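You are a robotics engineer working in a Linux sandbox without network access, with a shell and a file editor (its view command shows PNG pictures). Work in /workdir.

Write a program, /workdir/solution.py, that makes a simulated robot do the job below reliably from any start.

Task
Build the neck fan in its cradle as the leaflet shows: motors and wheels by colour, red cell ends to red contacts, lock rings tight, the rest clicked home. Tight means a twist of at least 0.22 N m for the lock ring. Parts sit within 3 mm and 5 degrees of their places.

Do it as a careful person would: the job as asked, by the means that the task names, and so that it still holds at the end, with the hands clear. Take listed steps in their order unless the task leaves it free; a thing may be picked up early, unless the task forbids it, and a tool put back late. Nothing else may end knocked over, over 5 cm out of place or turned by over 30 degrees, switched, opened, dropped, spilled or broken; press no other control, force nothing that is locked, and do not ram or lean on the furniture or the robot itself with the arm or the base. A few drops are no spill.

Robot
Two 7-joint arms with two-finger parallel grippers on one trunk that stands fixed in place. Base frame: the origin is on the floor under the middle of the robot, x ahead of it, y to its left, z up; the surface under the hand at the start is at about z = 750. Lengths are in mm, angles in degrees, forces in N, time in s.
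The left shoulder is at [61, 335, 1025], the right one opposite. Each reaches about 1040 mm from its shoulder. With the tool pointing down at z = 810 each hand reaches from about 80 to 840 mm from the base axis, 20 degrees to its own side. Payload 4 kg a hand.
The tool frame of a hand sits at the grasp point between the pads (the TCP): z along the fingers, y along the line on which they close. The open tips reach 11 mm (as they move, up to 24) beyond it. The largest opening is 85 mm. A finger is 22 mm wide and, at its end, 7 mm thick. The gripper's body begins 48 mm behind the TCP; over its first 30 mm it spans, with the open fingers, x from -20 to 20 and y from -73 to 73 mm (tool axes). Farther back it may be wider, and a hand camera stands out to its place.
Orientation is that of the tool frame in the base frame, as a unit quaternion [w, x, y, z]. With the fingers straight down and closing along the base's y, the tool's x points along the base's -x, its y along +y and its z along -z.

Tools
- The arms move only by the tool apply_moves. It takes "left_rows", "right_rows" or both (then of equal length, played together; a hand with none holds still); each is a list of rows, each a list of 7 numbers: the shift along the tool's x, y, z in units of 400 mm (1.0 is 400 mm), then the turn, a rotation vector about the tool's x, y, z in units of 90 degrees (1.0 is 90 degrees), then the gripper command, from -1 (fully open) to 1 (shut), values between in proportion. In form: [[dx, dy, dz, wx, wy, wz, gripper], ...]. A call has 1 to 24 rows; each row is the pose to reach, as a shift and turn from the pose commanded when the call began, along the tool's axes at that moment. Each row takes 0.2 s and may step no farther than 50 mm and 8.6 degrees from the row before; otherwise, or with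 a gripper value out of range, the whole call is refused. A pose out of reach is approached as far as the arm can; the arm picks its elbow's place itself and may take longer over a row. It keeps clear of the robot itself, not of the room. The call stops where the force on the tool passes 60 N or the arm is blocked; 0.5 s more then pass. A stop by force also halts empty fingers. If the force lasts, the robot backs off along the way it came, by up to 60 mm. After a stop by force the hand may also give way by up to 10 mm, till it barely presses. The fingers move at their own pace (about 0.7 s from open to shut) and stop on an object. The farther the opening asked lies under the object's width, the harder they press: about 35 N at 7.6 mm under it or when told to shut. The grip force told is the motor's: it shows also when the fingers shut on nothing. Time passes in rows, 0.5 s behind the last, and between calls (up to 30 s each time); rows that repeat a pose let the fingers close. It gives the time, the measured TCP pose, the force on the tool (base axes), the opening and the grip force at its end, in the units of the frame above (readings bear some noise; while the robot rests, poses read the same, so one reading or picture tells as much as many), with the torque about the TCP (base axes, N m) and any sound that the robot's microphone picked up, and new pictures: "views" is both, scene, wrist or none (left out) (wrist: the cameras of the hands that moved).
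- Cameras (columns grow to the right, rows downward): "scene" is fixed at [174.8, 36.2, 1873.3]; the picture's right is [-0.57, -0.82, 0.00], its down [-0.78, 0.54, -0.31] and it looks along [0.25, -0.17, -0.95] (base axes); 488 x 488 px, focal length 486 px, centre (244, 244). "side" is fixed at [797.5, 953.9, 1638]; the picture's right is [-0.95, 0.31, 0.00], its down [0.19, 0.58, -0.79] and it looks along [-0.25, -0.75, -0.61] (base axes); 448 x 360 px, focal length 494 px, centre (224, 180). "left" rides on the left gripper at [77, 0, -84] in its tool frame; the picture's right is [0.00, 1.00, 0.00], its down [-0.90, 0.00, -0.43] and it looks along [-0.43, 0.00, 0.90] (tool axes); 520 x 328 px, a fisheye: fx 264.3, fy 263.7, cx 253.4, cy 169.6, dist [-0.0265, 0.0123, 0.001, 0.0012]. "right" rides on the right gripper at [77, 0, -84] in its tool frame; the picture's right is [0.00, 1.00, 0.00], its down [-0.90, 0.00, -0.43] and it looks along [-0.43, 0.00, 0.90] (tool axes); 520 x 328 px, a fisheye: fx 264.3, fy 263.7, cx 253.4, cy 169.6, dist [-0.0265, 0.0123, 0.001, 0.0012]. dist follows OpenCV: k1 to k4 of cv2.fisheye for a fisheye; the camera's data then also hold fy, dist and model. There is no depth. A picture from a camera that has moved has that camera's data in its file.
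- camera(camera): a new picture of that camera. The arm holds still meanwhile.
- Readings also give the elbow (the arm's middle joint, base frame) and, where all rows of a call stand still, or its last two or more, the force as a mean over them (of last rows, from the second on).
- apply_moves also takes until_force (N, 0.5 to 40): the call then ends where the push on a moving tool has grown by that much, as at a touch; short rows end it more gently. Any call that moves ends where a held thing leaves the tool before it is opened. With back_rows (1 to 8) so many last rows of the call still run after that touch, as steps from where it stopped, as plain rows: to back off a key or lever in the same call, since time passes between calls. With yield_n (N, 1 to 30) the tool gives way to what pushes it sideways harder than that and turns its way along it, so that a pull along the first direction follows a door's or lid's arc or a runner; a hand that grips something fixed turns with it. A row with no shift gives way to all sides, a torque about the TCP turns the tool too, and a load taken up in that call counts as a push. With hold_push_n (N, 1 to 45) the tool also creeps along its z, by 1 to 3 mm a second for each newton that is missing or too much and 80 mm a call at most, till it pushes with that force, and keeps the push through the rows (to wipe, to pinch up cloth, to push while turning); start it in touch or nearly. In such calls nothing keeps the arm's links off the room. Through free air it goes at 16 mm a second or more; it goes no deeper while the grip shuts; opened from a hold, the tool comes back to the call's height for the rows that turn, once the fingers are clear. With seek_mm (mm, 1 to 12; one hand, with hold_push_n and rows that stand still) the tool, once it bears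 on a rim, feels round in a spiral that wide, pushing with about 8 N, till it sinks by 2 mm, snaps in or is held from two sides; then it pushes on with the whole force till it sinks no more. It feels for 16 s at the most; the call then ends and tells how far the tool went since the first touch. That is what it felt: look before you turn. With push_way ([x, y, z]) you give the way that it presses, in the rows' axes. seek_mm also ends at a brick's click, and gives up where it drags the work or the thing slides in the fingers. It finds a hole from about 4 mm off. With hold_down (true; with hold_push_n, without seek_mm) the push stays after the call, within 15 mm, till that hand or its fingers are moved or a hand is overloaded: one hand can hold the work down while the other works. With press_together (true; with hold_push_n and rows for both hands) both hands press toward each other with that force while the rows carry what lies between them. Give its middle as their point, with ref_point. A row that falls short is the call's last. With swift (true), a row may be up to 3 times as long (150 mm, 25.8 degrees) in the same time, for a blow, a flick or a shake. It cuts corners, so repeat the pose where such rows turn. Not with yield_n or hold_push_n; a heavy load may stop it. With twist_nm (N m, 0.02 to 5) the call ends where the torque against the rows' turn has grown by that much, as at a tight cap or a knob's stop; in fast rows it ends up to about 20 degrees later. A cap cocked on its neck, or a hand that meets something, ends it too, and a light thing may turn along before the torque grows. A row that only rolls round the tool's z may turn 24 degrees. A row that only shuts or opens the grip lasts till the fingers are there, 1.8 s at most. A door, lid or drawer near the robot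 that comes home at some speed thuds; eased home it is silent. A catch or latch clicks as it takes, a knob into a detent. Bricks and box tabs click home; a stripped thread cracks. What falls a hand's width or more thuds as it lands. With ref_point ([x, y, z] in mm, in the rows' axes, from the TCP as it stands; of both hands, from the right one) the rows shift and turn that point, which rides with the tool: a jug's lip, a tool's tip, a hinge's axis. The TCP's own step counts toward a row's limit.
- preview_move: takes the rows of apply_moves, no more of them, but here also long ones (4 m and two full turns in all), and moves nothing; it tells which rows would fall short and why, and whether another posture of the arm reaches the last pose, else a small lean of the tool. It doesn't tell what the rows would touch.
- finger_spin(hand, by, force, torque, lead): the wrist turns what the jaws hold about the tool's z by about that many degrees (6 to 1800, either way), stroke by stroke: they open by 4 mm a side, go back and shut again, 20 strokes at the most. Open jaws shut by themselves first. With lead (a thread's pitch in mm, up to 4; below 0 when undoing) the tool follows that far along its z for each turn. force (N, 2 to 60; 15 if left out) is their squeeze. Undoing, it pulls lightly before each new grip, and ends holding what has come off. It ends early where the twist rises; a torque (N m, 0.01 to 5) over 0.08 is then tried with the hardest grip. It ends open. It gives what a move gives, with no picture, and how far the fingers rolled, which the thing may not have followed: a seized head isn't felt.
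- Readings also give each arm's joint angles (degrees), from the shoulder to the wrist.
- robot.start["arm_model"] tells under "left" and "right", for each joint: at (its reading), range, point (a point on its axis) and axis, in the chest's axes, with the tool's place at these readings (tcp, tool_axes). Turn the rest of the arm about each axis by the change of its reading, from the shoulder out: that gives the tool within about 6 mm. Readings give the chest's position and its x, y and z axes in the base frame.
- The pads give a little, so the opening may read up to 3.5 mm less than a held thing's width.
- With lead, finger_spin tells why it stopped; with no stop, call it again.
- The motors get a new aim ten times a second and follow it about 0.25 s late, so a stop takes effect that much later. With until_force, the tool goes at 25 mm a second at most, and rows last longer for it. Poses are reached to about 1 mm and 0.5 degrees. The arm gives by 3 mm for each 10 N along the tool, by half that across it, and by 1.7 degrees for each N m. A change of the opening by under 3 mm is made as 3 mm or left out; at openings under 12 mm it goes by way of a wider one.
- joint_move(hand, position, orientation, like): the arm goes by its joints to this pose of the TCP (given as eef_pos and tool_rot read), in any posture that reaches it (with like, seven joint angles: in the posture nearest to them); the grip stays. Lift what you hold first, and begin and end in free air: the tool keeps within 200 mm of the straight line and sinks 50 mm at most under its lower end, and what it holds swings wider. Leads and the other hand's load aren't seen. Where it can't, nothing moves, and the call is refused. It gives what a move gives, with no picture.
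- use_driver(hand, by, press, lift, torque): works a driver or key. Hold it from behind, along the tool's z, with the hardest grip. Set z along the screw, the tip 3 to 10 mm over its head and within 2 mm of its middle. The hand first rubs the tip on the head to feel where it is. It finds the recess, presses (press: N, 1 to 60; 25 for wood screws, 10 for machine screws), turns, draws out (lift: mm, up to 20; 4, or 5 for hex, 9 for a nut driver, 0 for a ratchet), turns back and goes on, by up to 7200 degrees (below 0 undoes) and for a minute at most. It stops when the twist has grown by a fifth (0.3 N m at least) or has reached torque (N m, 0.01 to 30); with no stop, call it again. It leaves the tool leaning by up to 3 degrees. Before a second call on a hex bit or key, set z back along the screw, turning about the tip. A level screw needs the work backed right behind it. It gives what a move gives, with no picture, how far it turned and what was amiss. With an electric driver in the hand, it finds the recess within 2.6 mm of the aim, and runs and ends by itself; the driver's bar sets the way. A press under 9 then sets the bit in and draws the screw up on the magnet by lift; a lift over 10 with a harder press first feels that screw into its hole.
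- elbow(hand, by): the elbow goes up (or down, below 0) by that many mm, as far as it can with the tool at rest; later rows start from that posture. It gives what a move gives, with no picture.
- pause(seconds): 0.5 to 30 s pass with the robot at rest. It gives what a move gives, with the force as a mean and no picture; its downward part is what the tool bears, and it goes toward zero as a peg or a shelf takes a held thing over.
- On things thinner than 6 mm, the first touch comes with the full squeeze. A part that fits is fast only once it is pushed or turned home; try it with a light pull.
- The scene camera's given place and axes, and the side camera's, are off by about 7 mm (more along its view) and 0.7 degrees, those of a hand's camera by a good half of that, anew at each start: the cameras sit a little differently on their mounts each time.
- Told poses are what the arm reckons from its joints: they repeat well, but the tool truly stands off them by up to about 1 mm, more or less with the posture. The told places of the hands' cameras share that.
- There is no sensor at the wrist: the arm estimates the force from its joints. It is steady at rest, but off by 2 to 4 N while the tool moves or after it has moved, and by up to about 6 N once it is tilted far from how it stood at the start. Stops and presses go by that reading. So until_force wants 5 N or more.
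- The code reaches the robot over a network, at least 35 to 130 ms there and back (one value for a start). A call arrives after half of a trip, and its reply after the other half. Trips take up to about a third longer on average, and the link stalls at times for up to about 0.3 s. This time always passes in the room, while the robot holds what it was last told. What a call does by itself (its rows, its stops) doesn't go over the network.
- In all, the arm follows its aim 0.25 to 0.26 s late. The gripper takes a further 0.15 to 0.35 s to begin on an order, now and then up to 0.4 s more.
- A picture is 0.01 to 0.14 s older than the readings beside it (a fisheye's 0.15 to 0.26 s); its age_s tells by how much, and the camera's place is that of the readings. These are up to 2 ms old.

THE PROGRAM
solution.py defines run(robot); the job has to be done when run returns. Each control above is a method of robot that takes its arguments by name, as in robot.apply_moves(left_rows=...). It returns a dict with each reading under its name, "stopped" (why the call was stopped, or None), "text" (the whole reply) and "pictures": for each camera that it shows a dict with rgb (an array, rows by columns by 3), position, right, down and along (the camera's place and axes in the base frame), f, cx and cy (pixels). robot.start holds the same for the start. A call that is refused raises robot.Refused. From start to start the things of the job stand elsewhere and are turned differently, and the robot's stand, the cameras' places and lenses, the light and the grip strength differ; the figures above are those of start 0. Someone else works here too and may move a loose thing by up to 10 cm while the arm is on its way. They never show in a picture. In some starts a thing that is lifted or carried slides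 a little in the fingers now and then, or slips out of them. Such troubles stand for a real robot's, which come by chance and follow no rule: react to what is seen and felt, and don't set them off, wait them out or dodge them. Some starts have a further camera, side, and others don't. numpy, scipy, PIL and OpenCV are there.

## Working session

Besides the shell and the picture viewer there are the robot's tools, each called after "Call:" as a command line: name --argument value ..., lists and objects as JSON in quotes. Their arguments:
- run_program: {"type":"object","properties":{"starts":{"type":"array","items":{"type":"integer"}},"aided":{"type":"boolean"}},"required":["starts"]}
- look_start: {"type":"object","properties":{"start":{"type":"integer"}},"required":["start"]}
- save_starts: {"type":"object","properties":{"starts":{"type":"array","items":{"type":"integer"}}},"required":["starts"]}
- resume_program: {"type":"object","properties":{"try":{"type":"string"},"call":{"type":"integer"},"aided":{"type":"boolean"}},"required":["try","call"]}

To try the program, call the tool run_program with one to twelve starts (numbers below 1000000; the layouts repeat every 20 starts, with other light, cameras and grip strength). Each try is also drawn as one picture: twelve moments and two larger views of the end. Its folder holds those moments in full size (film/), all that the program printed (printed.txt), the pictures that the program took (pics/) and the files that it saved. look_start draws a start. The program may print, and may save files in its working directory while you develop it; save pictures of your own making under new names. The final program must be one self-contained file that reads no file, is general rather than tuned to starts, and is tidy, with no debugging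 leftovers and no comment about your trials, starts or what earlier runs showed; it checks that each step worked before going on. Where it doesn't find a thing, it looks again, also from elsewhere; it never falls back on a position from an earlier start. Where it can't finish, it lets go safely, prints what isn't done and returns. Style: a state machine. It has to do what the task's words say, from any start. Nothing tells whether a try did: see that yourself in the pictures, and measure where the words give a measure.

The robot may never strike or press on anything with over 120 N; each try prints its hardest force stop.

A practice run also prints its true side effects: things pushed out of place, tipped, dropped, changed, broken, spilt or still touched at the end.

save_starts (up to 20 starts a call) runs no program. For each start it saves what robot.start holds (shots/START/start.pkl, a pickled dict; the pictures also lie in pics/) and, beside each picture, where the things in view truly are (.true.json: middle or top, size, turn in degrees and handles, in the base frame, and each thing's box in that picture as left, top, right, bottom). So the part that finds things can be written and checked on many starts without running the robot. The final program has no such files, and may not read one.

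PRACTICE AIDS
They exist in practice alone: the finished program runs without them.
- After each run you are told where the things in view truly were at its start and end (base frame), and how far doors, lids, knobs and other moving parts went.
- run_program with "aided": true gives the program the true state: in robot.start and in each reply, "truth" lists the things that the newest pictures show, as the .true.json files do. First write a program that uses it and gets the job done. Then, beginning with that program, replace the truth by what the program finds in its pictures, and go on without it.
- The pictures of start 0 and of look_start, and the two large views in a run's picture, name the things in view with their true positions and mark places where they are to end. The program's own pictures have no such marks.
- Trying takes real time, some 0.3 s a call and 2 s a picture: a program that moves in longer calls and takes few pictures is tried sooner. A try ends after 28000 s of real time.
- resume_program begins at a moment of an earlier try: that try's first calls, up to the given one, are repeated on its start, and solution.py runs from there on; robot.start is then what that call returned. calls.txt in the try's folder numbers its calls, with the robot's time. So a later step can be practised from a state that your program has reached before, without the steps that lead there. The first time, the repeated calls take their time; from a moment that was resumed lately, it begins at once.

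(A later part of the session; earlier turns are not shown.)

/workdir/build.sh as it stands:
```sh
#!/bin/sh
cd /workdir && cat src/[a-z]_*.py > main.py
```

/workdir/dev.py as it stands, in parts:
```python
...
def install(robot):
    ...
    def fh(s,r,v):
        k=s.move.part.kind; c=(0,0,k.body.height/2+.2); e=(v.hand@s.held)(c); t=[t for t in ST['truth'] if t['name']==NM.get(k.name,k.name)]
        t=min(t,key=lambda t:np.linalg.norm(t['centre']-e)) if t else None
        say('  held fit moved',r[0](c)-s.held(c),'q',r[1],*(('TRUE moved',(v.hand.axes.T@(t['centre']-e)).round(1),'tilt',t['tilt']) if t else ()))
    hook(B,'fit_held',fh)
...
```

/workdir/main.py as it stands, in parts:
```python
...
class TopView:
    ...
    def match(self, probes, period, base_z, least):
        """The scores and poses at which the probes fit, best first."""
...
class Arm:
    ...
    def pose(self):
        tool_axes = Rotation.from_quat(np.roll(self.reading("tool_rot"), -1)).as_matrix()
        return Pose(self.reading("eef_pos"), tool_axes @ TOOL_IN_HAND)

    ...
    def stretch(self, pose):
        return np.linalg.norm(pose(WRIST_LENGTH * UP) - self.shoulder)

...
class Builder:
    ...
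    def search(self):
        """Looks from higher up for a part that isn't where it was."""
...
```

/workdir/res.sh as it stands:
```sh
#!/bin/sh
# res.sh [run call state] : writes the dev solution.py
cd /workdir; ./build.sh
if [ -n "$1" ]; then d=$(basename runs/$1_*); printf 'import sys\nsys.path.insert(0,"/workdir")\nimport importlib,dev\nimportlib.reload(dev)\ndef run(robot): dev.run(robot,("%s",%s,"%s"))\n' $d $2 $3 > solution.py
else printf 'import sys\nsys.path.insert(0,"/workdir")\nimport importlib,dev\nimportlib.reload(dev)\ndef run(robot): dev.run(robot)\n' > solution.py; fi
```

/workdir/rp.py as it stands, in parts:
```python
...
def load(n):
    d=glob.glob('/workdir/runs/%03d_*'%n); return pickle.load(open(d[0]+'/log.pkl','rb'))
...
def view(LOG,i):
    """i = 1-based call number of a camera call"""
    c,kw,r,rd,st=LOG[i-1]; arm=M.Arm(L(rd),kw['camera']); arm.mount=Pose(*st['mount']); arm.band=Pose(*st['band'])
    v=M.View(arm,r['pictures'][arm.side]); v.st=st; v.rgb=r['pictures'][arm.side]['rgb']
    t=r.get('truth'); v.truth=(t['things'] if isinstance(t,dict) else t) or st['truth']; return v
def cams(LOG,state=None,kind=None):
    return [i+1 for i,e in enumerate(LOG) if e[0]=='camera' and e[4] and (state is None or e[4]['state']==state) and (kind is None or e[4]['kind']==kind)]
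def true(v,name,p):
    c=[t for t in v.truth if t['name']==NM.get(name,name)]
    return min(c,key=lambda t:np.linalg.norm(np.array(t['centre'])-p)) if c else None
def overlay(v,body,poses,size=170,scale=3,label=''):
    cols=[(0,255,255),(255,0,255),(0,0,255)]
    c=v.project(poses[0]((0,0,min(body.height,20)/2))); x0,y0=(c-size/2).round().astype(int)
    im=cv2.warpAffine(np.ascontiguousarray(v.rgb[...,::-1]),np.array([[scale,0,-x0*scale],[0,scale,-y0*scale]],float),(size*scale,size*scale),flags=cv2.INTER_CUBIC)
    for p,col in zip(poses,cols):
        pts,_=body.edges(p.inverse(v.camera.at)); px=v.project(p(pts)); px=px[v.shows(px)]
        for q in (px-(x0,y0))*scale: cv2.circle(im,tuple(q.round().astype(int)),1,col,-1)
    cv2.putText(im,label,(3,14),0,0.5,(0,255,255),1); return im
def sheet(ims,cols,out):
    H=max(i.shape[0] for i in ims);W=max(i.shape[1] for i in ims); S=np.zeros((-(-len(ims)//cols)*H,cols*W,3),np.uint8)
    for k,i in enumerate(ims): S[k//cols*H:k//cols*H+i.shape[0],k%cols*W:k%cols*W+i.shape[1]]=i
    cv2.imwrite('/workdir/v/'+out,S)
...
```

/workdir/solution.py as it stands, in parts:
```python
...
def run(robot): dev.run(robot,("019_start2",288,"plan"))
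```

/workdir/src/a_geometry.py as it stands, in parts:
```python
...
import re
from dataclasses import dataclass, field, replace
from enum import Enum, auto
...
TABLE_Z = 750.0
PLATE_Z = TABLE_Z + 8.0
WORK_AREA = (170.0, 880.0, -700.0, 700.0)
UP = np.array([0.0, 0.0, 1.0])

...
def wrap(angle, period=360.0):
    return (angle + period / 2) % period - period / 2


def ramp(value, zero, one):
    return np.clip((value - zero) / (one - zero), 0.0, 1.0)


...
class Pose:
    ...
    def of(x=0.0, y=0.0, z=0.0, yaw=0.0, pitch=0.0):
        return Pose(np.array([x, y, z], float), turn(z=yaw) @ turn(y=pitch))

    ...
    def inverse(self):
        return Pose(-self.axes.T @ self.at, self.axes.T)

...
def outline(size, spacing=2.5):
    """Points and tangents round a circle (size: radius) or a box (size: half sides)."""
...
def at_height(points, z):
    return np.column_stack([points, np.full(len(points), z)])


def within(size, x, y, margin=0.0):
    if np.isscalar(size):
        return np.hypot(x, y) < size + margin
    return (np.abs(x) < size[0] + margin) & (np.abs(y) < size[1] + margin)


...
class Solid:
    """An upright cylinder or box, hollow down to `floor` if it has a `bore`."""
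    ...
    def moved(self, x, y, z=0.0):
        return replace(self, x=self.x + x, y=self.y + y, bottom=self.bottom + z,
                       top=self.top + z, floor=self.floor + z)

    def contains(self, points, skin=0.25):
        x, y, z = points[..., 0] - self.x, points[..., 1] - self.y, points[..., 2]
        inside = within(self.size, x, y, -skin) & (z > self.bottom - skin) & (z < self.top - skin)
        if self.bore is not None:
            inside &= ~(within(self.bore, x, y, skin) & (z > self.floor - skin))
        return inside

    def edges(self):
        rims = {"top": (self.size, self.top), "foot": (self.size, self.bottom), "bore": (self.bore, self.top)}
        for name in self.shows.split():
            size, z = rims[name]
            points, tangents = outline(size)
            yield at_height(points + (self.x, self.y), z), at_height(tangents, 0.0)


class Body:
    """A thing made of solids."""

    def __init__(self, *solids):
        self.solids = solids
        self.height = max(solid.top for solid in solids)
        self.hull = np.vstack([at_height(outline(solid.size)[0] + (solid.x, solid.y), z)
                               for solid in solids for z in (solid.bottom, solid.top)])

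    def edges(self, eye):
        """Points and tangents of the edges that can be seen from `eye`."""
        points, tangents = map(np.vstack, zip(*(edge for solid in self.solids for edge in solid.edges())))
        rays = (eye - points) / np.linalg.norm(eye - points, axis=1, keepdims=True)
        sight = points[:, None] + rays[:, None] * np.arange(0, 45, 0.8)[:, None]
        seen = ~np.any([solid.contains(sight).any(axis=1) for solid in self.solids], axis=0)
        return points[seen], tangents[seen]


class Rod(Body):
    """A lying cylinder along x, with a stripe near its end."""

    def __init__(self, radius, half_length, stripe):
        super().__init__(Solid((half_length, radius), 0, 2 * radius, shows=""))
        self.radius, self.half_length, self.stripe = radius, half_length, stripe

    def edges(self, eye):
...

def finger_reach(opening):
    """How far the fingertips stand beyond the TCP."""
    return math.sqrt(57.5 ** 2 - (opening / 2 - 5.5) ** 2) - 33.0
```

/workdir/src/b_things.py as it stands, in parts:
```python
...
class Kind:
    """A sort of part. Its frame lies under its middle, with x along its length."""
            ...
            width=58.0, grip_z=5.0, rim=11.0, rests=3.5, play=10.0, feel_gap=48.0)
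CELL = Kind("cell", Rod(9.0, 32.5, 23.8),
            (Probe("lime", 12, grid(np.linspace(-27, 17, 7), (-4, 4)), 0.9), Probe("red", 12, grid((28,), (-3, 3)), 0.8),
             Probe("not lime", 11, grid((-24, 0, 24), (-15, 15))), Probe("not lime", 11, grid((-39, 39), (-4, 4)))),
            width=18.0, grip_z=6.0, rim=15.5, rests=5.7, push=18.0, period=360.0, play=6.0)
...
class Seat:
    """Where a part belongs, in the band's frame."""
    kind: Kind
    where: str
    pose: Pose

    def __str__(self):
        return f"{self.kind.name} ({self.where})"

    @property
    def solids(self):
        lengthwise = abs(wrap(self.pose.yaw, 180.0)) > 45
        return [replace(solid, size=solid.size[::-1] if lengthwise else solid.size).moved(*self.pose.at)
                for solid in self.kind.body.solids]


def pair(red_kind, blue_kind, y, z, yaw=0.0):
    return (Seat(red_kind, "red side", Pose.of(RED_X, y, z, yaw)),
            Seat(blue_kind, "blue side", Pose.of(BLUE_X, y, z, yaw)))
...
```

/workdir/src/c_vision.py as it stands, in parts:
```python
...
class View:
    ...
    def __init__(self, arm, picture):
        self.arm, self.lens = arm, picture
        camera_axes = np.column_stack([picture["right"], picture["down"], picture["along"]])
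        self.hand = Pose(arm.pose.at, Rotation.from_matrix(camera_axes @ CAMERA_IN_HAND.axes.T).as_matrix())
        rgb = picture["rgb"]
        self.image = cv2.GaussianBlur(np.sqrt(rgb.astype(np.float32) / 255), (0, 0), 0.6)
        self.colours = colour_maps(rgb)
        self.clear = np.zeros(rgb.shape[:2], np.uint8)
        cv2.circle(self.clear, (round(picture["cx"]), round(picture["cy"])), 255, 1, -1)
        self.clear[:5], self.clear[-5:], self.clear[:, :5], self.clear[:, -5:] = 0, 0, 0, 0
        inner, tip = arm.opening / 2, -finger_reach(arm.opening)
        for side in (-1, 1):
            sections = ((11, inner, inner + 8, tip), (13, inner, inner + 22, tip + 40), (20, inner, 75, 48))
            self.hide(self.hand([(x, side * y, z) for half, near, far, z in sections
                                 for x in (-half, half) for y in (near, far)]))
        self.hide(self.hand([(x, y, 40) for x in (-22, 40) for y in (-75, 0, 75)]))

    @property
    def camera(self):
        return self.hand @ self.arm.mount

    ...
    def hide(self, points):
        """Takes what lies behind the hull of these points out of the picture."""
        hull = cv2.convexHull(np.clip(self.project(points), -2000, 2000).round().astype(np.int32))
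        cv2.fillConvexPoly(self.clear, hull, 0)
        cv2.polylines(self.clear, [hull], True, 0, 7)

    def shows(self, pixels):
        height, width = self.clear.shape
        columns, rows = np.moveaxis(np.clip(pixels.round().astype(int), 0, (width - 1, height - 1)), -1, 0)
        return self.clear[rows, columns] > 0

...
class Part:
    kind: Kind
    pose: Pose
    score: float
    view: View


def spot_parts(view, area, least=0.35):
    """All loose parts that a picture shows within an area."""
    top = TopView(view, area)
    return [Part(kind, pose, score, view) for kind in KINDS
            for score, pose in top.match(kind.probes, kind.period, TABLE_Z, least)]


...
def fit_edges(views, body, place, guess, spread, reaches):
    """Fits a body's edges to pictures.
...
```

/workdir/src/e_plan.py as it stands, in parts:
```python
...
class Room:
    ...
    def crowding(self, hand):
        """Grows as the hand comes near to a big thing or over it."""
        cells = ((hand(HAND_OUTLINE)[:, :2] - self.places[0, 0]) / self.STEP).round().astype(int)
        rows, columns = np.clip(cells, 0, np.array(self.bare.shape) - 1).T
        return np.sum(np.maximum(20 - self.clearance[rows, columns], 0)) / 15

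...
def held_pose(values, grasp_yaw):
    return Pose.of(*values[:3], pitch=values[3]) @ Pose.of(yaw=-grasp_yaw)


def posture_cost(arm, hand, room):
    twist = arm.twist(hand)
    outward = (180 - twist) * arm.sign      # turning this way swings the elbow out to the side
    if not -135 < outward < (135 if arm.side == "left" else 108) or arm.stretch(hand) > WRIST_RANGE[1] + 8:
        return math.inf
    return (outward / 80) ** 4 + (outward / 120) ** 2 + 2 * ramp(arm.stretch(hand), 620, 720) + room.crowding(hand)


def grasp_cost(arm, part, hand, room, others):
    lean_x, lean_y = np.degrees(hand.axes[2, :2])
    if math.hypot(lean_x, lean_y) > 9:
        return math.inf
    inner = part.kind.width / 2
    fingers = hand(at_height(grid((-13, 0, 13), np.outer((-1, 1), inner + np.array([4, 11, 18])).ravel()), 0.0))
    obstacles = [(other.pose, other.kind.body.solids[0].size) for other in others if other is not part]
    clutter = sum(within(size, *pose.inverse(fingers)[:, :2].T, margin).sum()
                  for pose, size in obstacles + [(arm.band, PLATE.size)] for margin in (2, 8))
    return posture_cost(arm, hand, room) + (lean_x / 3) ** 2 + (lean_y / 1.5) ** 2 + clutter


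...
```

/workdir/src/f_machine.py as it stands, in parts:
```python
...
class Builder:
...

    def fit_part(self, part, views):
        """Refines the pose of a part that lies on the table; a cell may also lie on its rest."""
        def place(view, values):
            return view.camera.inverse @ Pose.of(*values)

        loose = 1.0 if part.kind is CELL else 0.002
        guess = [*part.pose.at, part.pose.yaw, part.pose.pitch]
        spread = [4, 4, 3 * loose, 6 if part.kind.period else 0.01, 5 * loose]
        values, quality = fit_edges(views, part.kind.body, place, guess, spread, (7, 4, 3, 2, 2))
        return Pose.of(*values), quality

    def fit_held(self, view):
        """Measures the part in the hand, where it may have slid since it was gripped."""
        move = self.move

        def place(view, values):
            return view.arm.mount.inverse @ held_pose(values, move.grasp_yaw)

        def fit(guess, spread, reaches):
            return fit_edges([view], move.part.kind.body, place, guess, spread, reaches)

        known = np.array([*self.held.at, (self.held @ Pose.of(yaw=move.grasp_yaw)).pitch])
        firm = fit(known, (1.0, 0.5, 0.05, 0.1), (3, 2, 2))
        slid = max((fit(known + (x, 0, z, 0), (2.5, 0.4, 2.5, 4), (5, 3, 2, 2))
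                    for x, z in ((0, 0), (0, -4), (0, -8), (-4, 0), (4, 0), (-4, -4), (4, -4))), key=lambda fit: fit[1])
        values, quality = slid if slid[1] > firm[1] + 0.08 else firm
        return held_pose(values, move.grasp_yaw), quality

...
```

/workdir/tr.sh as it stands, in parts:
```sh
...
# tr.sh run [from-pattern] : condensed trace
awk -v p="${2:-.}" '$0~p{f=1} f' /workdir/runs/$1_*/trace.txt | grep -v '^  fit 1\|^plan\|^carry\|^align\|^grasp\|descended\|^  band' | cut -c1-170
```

View /workdir/v/a.png

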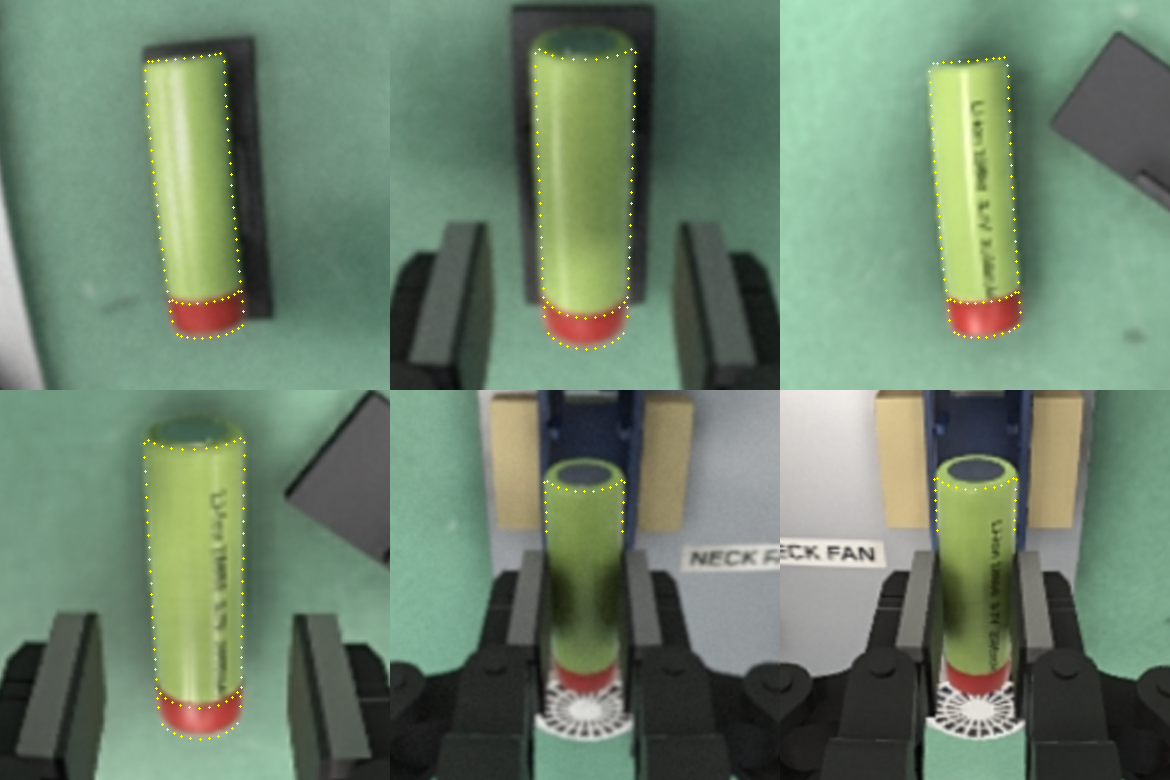

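```bash
cd /workdir && python - <<'E'
s=open('src/a_geometry.py').read()
a=s.index('    def contains(self, points, skin=0.25):'); b=s.index('def finger_reach')
s=s[:a]+'''    def contains(self, points, skin=0.25):
        x, y, z = points[..., 0] - self.x, points[..., 1] - self.y, points[..., 2]
        inside = within(self.size, x, y, -skin) & (z > self.bottom + skin) & (z < self.top - skin)
        if self.bore is not None:
            inside &= ~(within(self.bore, x, y, skin) & (z > self.floor - skin))
        return inside

    def edges(self, eye):
        rims = {"top": (self.size, self.top), "foot": (self.size, self.bottom),
                "bore": (self.bore, self.top), "mouth": (self.bore, self.bottom)}
        for name in self.shows.split():
            if name == "sides":
                heights = np.arange(self.bottom + 1.25, self.top, 2.5)
                points = np.array([(*corner, z) for corner in self.corners(eye) for z in heights]).reshape(-1, 3)
                yield points + (self.x, self.y, 0), np.tile(UP, (len(points), 1))
            else:
                size, z = rims[name]
                points, tangents = outline(size)
                yield at_height(points + (self.x, self.y), z), at_height(tangents, 0.0)

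    def corners(self, eye):
        """Where the upright edges stand; those of a cylinder are where the sight grazes it."""
        if not np.isscalar(self.size):
            return np.array([[-1, -1], [1, -1], [1, 1], [-1, 1]]) * self.size
        x, y = eye[0] - self.x, eye[1] - self.y
        if math.hypot(x, y) <= self.size:
            return []
        angles = math.atan2(y, x) + np.array([-1, 1]) * math.acos(self.size / math.hypot(x, y))
        return self.size * np.column_stack([np.cos(angles), np.sin(angles)])


class Body:
    """A thing made of solids, which stand in a frame of their own."""

    def __init__(self, *solids, frame=Pose.of()):
        self.solids, self.frame = solids, frame
        self.hull = frame(np.vstack([at_height(outline(solid.size)[0] + (solid.x, solid.y), z)
                                     for solid in solids for z in (solid.bottom, solid.top)]))
        self.height = self.hull[:, 2].max()

    def edges(self, eye):
        """Points and tangents of the edges that can be seen from `eye`."""
        eye = self.frame.inverse(eye)
        points, tangents = map(np.vstack, zip(*(edge for solid in self.solids for edge in solid.edges(eye))))
        rays = (eye - points) / np.linalg.norm(eye - points, axis=1, keepdims=True)
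        sight = points[:, None] + rays[:, None] * np.arange(0, 45, 0.8)[:, None]
        seen = ~np.any([solid.contains(sight).any(axis=1) for solid in self.solids], axis=0)
        return self.frame(points[seen]), tangents[seen] @ self.frame.axes.T


'''+s[b:]
s=s.replace("dataclass, field, replace","dataclass, replace")
open('src/a_geometry.py','w').write(s)

s=open('src/b_things.py').read()
s=s.replace('CELL = Kind("cell", Rod(9.0, 32.5, 23.8),','''CELL = Kind("cell", Body(Solid(9.0, -32.5, 23.8, "foot top sides"), Solid(9.0, 23.8, 32.5, "top sides"),
                         Solid(6.5, -32.5, 0, "foot"), frame=Pose.of(z=9.0, pitch=90.0)),''')
s=s.replace('''    @property
    def solids(self):
        lengthwise = abs(wrap(self.pose.yaw, 180.0)) > 45
        return [replace(solid, size=solid.size[::-1] if lengthwise else solid.size).moved(*self.pose.at)
                for solid in self.kind.body.solids]
''','''    @property
    def solids(self):
        """What the seated part adds to the band; a part that lies across it counts as a plain box."""
        body = self.kind.body
        if self.pose.yaw:
            length, width = body.hull[:, :2].max(axis=0)
            return [Solid((width, length), 0, body.height, "" if self.kind is CELL else "top").moved(*self.pose.at)]
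        return [solid.moved(*self.pose.at) for solid in body.solids]
''')
open('src/b_things.py','w').write(s)

s=open('src/c_vision.py').read()
s=s.replace('''        self.hide(self.hand([(x, y, 40) for x in (-22, 40) for y in (-75, 0, 75)]))
''','''            for near, far in ((0, 20), (20, 75)):
                self.hide(self.hand([(x, side * y, 40) for x in (-22, 40) for y in (near, far)]))
''')
s=s.replace('''    score: float
    view: View
''','''    score: float
''').replace("Part(kind, pose, score, view)","Part(kind, pose, score)")
open('src/c_vision.py','w').write(s)
s=open('src/e_plan.py').read()
s=s.replace("(other.pose, other.kind.body.solids[0].size) for other in others if other is not part]","(other.pose, other.kind.body.hull[:, :2].max(axis=0) if other.kind.period else\n                  other.kind.body.hull[:, 0].max()) for other in others if other is not part]")
open('src/e_plan.py','w').write(s)
E
./build.sh; python - <<'E'
from rp import *
from dataclasses import replace
s,LOG=load(20)
I=cams(LOG,'inspect','cell'); A=cams(LOG,'align','cell')
def place(v,val): return v.camera.inverse@Pose.of(*val)
def body(n=-32.5,st=23.8,f=32.5,r=6.5):
    return M.Body(M.Solid(9.0,n,st,"foot top sides"),M.Solid(9.0,st,f,"top sides"),M.Solid(r,n,0,"foot"),frame=Pose.of(z=9.0,pitch=90.0))
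cases=[(I[0:2],(545.3,-171.7,754,178.4,0)),(I[2:4],(545.3,-171.7,754,178.4,0)),(I[4:6],(545.3,-171.7,754,178.4,0)),(I[6:8],(600.3,251.5,750,126.2,0))]
V={i:view(LOG,i) for i in I+A}
for kw in ({},dict(st=24.3),dict(st=23.3),dict(r=6.2),dict(r=6.8),dict(n=-32.2),dict(n=-32.8),dict(f=32.0),dict(f=33)):
    print(kw,[ (M.fit_edges([V[i] for i in ii],body(**kw),place,g,[4,4,.01,6,.01],(4,3,2,2))[1]).__round__(2) for ii,g in cases])
for ii,g in cases:
    g=list(g); g[2]=752
    val,q=M.fit_edges([V[i] for i in ii],body(),place,g,[4,4,3,6,5],(7,4,3,2,2)); print(val,round(q,2))
ims=[]
for i in A:
    v=V[i]
    def pl(v,val): return v.arm.mount.inverse@M.held_pose(val,0.0)
    h=Pose(*v.st['held']); z=h.at[2]+(0.58 if i==A[0] else .49)
    val,q=M.fit_edges([v],body(),pl,[0,0,z,0],(1.0,.5,.05,.1),(3,2,2)); print('held',val,q)
    val2,q=M.fit_edges([v],body(),pl,[0,0,z,0],(2.5,.4,2.5,4),(5,3,2,2)); print('  loose',val2,q)
    ims.append(overlay(v,body(),[v.hand@M.held_pose(val,0)],150,3))
sheet(ims,3,'a.png')
E
```

```text
{} [0.63, 0.65, 0.64, 0.66]
{'st': 24.3} [0.6, 0.61, 0.6, 0.64]
{'st': 23.3} [0.66, 0.67, 0.66, 0.68]
{'r': 6.2} [0.64, 0.66, 0.63, 0.66]
{'r': 6.8} [0.63, 0.66, 0.64, 0.66]
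{'n': -32.2} [0.67, 0.68, 0.68, 0.69]
{'n': -32.8} [0.61, 0.62, 0.61, 0.63]
{'f': 32.0} [0.68, 0.68, 0.68, 0.69]
{'f': 33} [0.63, 0.64, 0.63, 0.64]
[ 545.65 -171.71  753.32  178.47    1.4 ] 0.71
[ 544.67 -171.32  752.02  179.02    0.19] 0.76
[ 545.39 -171.61  752.96  178.53    0.71] 0.74
[600.56 251.23 749.48 126.16   2.94] 0.75
held [ -0.19   0.01 -30.3    0.  ] 0.5359273950280944
  loose [  1.18   0.03 -31.42   1.08] 0.7413533902880917
held [  0.15   0.24 -30.01   0.  ] 0.7241149835515684
  loose [  0.92   0.16 -31.69  -0.03] 0.8418493868743787
```

```bash
cd /workdir && cat > /tmp/c.py <<'E'
from rp import *
s,LOG=load(20)
I=cams(LOG,'inspect','cell'); A=cams(LOG,'align','cell')
def place(v,val): return v.camera.inverse@Pose.of(*val)
def pl(v,val): return v.arm.mount.inverse@M.held_pose(val,0.0)
def body(n,st,f,r,R):
    return M.Body(M.Solid(R,n,st,"foot top sides"),M.Solid(R,st,f,"top sides"),M.Solid(r,n,0,"foot"),frame=Pose.of(z=9.0,pitch=90.0))
cases=[(I[0:2],(545.3,-171.7,754,178.4,0)),(I[2:4],(545.3,-171.7,754,178.4,0)),(I[4:6],(545.3,-171.7,754,178.4,0)),(I[6:8],(600.3,251.5,750,126.2,0))]
V={i:view(LOG,i) for i in I+A}
def score(p,show=False):
    b=body(*p); r=[M.fit_edges([V[i] for i in ii],b,place,g,[4,4,.01,6,.01],(4,2,2)) for ii,g in cases]
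    r+=[M.fit_edges([V[i]],b,pl,[0,0,z,0],(1.0,.5,.05,.1),(3,2,2)) for i,z in zip(A,(-30.3,-30.0))]
    if show:
        for x in r: print(x[0],round(x[1],2))
    return np.mean([x[1] for x in r])
p=np.array([-32.2,23.3,32,6.5,9.0]); best=score(p)
for st in (.4,.4,.2):
    for k in (0,1,2,3,4):
        for sg in (1,-1):
            while True:
                q=p.copy(); q[k]+=sg*st*(.5 if k==4 else 1); sc=score(q)
                if sc>best: p,best=q,sc
                else: break
print(p,best); score(p,True)
for ii,g in cases:
    g=list(g); g[2]=752
    val,q=M.fit_edges([V[i] for i in ii],body(*p),place,g,[4,4,3,6,5],(7,4,3,2,2)); print('loose',val,round(q,2))
ims=[]
for i,z in zip(A,(-30.3,-30.0)):
    v=V[i]; val,q=M.fit_edges([v],body(*p),pl,[0,0,z,0],(1.0,.5,.05,.1),(3,2,2))
    ims.append(overlay(v,body(*p),[v.hand@M.held_pose(val,0)],130,4))
sheet(ims,3,'a.png')
E
PYTHONPATH=/workdir python /tmp/c.py; python - <<'E'
import json,glob
t=json.load(open(glob.glob('/workdir/shots/2/pics/*scene.true.json')[0]))
t=t['things'] if isinstance(t,dict) else t
for x in t:
    if x['name'] in('battery cell','cell rest'): print({k:v for k,v in x.items() if k!='box'})
E
```

```text
{'name': 'battery cell', 'centre': [545.0, -171.0, 763.0], 'size': [18.0, 65.0, 18.0], 'yaw': -91.0, 'tilt': 0, 'foot_top_z': [754.0, 772.0]}
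{'name': 'battery cell', 'centre': [600.0, 252.0, 759.0], 'size': [18.0, 65.0, 18.0], 'yaw': -143.0, 'tilt': 60, 'foot_top_z': [747.0, 771.0]}
{'name': 'cell rest', 'centre': [560.0, 215.0, 754.0], 'size': [72.0, 28.0, 8.0], 'yaw': 0.0, 'tilt': 0, 'foot_top_z': [750.0, 758.0]}
{'name': 'cell rest', 'centre': [545.0, -171.0, 754.0], 'size': [72.0, 28.0, 8.0], 'yaw': -1.0, 'tilt': 0, 'foot_top_z': [750.0, 758.0]}Traceback (most recent call last):
  File "/tmp/c.py", line 1, in <module>
    from rp import *
  File "/workdir/rp.py", line 2, in <module>
    import sys,pickle,glob,os,numpy as np,cv2
ModuleNotFoundError: No module named 'cv2'
```

```bash
cd /workdir && python - < /tmp/c.py 2>&1 | cut -c1-150 | tail -20
```

```text
[-31.2  23.7  31.6   6.3   9.2] 0.7958350069166918
[ 546.16 -171.77  754.    178.81   -0.  ] 0.81
[ 545.88 -171.92  754.    178.86   -0.  ] 0.82
[ 546.26 -171.72  754.    178.93   -0.  ] 0.78
[600.6  251.09 750.   126.54   0.  ] 0.76
[ -0.19   0.01 -30.3   -0.  ] 0.79
[ -1.03   0.23 -30.    -0.02] 0.81
loose [ 545.89 -171.69  753.48  179.02   -1.52] 0.82
loose [ 545.6  -171.79  753.32  179.06   -1.31] 0.83
loose [ 546.01 -171.66  753.37  178.92   -1.09] 0.78
loose [600.61 251.24 749.43 126.51  -0.11] 0.77
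```

View /workdir/v/a.png

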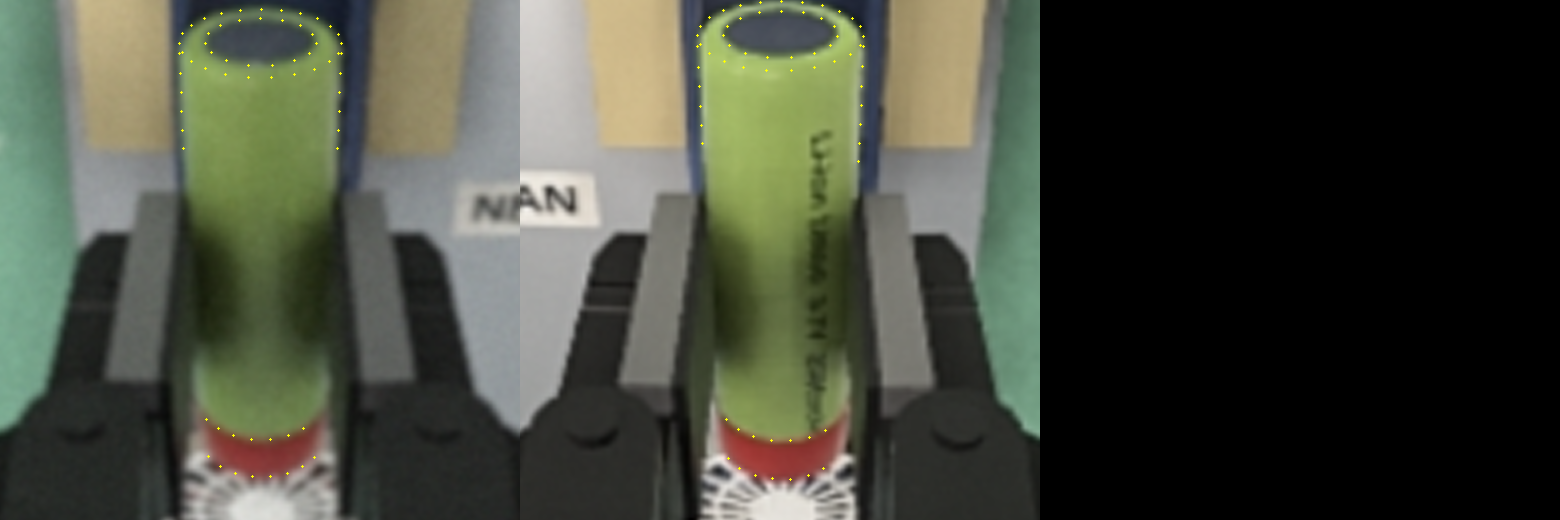

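```bash
cd /workdir && python - <<'E'
s=open('src/b_things.py').read()
s=s.replace('''Body(Solid(9.0, -32.5, 23.8, "foot top sides"), Solid(9.0, 23.8, 32.5, "top sides"),
                         Solid(6.5, -32.5, 0, "foot"),''','''Body(Solid(9.1, -31.7, 23.2, "foot top sides"), Solid(9.1, 23.2, 31.1, "top sides"),
                         Solid(6.3, -31.7, 0, "foot"),''')
open('src/b_things.py','w').write(s)
s=open('src/f_machine.py').read()
a=s.index('    def fit_part(self'); b=s.index('    def fit_held')
s=s[:a]+'''    def fit_part(self, part, views):
        """Refines the pose of a part that lies on the table; a cell may also lie on its rest, or half on it."""
        def place(view, values):
            return view.camera.inverse @ Pose.of(*values)

        def fit(z, loose):
            spread = [4, 4, 3 * loose, 6 if part.kind.period else 0.01, 5 * loose]
            guess = [*part.pose.at[:2], z, part.pose.yaw, 0.0]
            values, quality = fit_edges(views, part.kind.body, place, guess, spread, (7, 4, 3, 2, 2))
            return Pose.of(*values), quality - 0.08 * loose

        lies = [(TABLE_Z, 0.002)]
        if part.kind is CELL:
            lies = lies + [(REST_Z, 0.002), (REST_Z, 1.0)] if len(views) > 1 else [((TABLE_Z + REST_Z) / 2, 0.002)]
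        return max((fit(*lie) for lie in lies), key=lambda fit: fit[1])

'''+s[b:]
open('src/f_machine.py','w').write(s)
s=open('src/a_geometry.py').read()
s=s.replace("PLATE_Z = TABLE_Z + 8.0\n","PLATE_Z = TABLE_Z + 8.0\nREST_Z = TABLE_Z + 4.0\n")
open('src/a_geometry.py','w').write(s)
s=open('src/e_plan.py').read()
s=s.replace('''    return (outward / 80) ** 4 + (outward / 120) ** 2 + 2 * ramp(arm.stretch(hand), 620, 720) + room.crowding(hand)
''','''    across = -arm.sign * hand.at[1]         # toward the other hand's place of rest
    if across > 260:
        return math.inf
    return ((outward / 80) ** 4 + (outward / 120) ** 2 + 2 * ramp(arm.stretch(hand), 620, 720)
            + 4 * ramp(across, 140, 260) + room.crowding(hand))
''')
open('src/e_plan.py','w').write(s)
E
./res.sh; cat t_plan.py | head -30; python t_plan.py 2>&1 | cut -c1-200 | tail -25
```

```text
# offline planner check on true layouts
from t_detect import *
import types
for i in range(20):
    s=pickle.load(open(f'shots/{i}/start.pkl','rb')); L=layout(i); link=types.SimpleNamespace(readings=s)
    arms=[Arm(link,h) for h in('left','right')]; V=[View(a,s['pictures'][a.side]) for a in arms]
    band=TopView(V[0],WORK_AREA,4.).match(BAND_PROBES,360.,PLATE_Z,0.5)[0][1]; band=Pose.of(550,round((band.at[1]-21)/50)*50+21,PLATE_Z)
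    for a in arms: a.band=band
    room=Room(V,band); room.clearance[:]=100
    K={k.name:k for k in KINDS}; P=[Part(K[n],Pose.of(*t['centre'][:2],TABLE_Z,t['yaw']+(90 if n in('cell','arm cover') else 0)),1,None) for t in L if (n:=NM.get(t['name'],t['name'])) in K]
    out=[]
    for step in STEPS:
        mv={(se,p):best_move(arms,p,se,room,P) for se in step for p in P if p.kind is se.kind}; c={k:m.cost if m else RELAY_COST for k,m in mv.items()}
        ch=min([x for x in itertools.combinations(mv,len(step)) if all(len(set(col))==len(step) for col in zip(*x))],key=lambda x:sum(map(c.get,x)))
        for k in ch:
            m=mv[k]
            if m is None:
                r=best_relay(arms,k[1],k[0],(340,0),room,P); out.append(f"RELAY({k[0].kind.name},{r and r.arm.side[0]})")
            elif m.cost>9: out.append(f"{k[0].kind.name}:{m.arm.side[0]}{m.cost:.0f}")
    print(i,band.at[1],*out)
Traceback (most recent call last):
  File "/workdir/t_plan.py", line 10, in <module>
    K={k.name:k for k in KINDS}; P=[Part(K[n],Pose.of(*t['centre'][:2],TABLE_Z,t['yaw']+(90 if n in('cell','arm cover') else 0)),1,None) for t in L if (n:=NM.get(t['name'],t['name'])) in K]
                                    ~~~~^^^^^^^^^^^^^^^^^^^^^^^^^^^^^^^^^^^^^^^^^^^^^^^^^^^^^^^^^^^^^^^^^^^^^^^^^^^^^^^^^^^^^^^^^^^^^^^^
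TypeError: Part.__init__() takes 4 positional arguments but 5 were given
```

```bash
cd /workdir && sed -i 's/,1,None) for t in L/,1) for t in L/' t_plan.py && python t_plan.py 2>&1 | cut -c1-200 | tail -25
```

```text
0 -129.0
1 21.0 cell:r12
2 21.0
3 -129.0
4 -29.0 cell:r14
5 -29.0 RELAY(blue wheel,l)
6 -79.0
7 -129.0
8 -29.0 blue wheel:r11
9 -29.0
10 -29.0
11 -29.0
12 -29.0
13 -29.0 cell:l9
14 -79.0
15 -29.0 RELAY(blue wheel,l) cell:l13
16 71.0
17 -79.0
18 71.0 cell:r10
19 21.0
```

```bash
cd /workdir && cat > summ.py <<'E'
"""summ.py run... : only the unusual lines of traces"""
import sys,glob,re,json
for n in sys.argv[1:]:
    for d in sorted(glob.glob(f'/workdir/runs/{n}_*')):
        try: T=open(d+'/trace.txt').read().split('\n')
        except FileNotFoundError: print(d,'no trace'); continue
        print('##',d.split('/')[-1],open(d+'/printed.txt').read().strip()[:90].replace('\n',' '),T[-2])
        head=None; nsur=0; last=None
        for l in T:
            if l.startswith('=='): head=re.sub(r'\.0\b','',l[4:].split(' gy')[0]); continue
            show=None
            if l.startswith('survey'): nsur+=1; show=l if nsur>1 else None
            elif re.match(r'(?!locate|plan|inspect|grasp|carry|align|insert|check|screw|finish|cpu)[a-zA-Z]',l): show=l
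            elif l.startswith('  calib') and float(l.split()[3])<.6: show=l
            elif l.startswith('  fit 2'):
                m=re.match(r'  fit 2 (\[.*?\]) q ([\d.-]+)(?: TRUE (\[.*?\]))?',l); p=json.loads(m[1]); t=json.loads(m[3]) if m[3] else p
                if float(m[2])<.5 or max(abs(p[0]-t[0]),abs(p[1]-t[1]))>1.9: show=l
            elif l.startswith('  held fit'):
                v=[json.loads(x) for x in re.findall(r'\[.*?\]',l)]
                if max(abs(x) for a in v for x in a)>1.5: show=l
            elif 'held None' in l or 'stir' in l or 'EXC' in l or 'same' in l or l.startswith(('  File','   !')): show=l
            elif l.startswith('     #'):
                m=re.search(r'rolled: ([\d.]+)',l)
                if not(l.endswith('heard: snap') or (m and 600<float(m[1])<800 and 'twist' in l)): show=l
            if 'first touch' in l: show=(last or '')+' SEEK '+re.sub(r'.*first touch: ','',l)[:70]
            if l.startswith('    touch'): last=l
            if show:
                if head: print(' =',head); head=None
                print('    '+show.strip()[:150])
E
python summ.py 019 020
```

```text
## 019_start2 Not done: cell (red side), cell (blue side), arm cover (red side), arm cover (blue side),  cpu 18.03
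 = intake grille (blue side) right cost 1.28 from [585, -379, 750, -0]
    held fit moved [0.69, 0.01, -3.28] q 0.69 TRUE moved [-0.1, -0.5, 0.5] tilt 1
 = intake grille (red side) left cost 5.82 from [773, 271, 750, -0]
    held fit moved [1.72, -0.01, -1.22] q 0.81 TRUE moved [-0.1, -0.8, 0.4] tilt 1
    touch [0.41, -0.16, 1.87] SEEK [-1.2, -0.2, -3.2] stopped in row 3 (left hand): it sank and bears aga
 = cell (red side) right cost 1.35 from [543, -171, 750, 180]
    fit 2 [549.14, -171.68, 758.45, 178.69, 5.47] q 0.86 TRUE [545.0, -171.0, 763.0] y-91.0 t0 z[754.0, 772.0]
    held fit moved [-1.34, 0.2, -3.32] q 0.69 TRUE moved [2.6, -0.2, -4.6] tilt 7
    touch [-0.42, 0.35, 10.6] SEEK [0.0, -4.1, 6.9] stopped in row 3 (right hand): the held thing left th
    stir 3.50
    stir 4.50
    stir 5.50
    take_out #328 t=518
## 020_start2 The neck fan is built. cpu 4.34
 = cell (red side) right cost 1.35 from [543, -171, 750, 180]
    search #292 t=468
 = cell (red side) right cost 1.36 from [543, -170, 750, 178]
    search #299 t=476
 = cell (red side) right cost 1.36 from [543, -171, 750, 178]
    touch [-0.05, -0.15, 12.7] SEEK [0.2, 1.7, -10.2] stopped in row 3 (right hand): it sank and bears aga
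 = cell (blue side) left cost 7.84 from [599, 252, 750, 127]
    held fit moved [-1.51, 0.26, 0.76] q 0.78 TRUE moved [0.1, -0.0, -0.0] tilt 59
    touch [0.16, 0.32, 14.14] SEEK [-0.7, 0.1, -3.2]
 = switch cover (nape) left cost 3.38 from [359, -317, 750, 97]
    #469 left hand out of reach, approached as far as the arm can: row 1 (row 1: the arm would meet the other arm; shor
```

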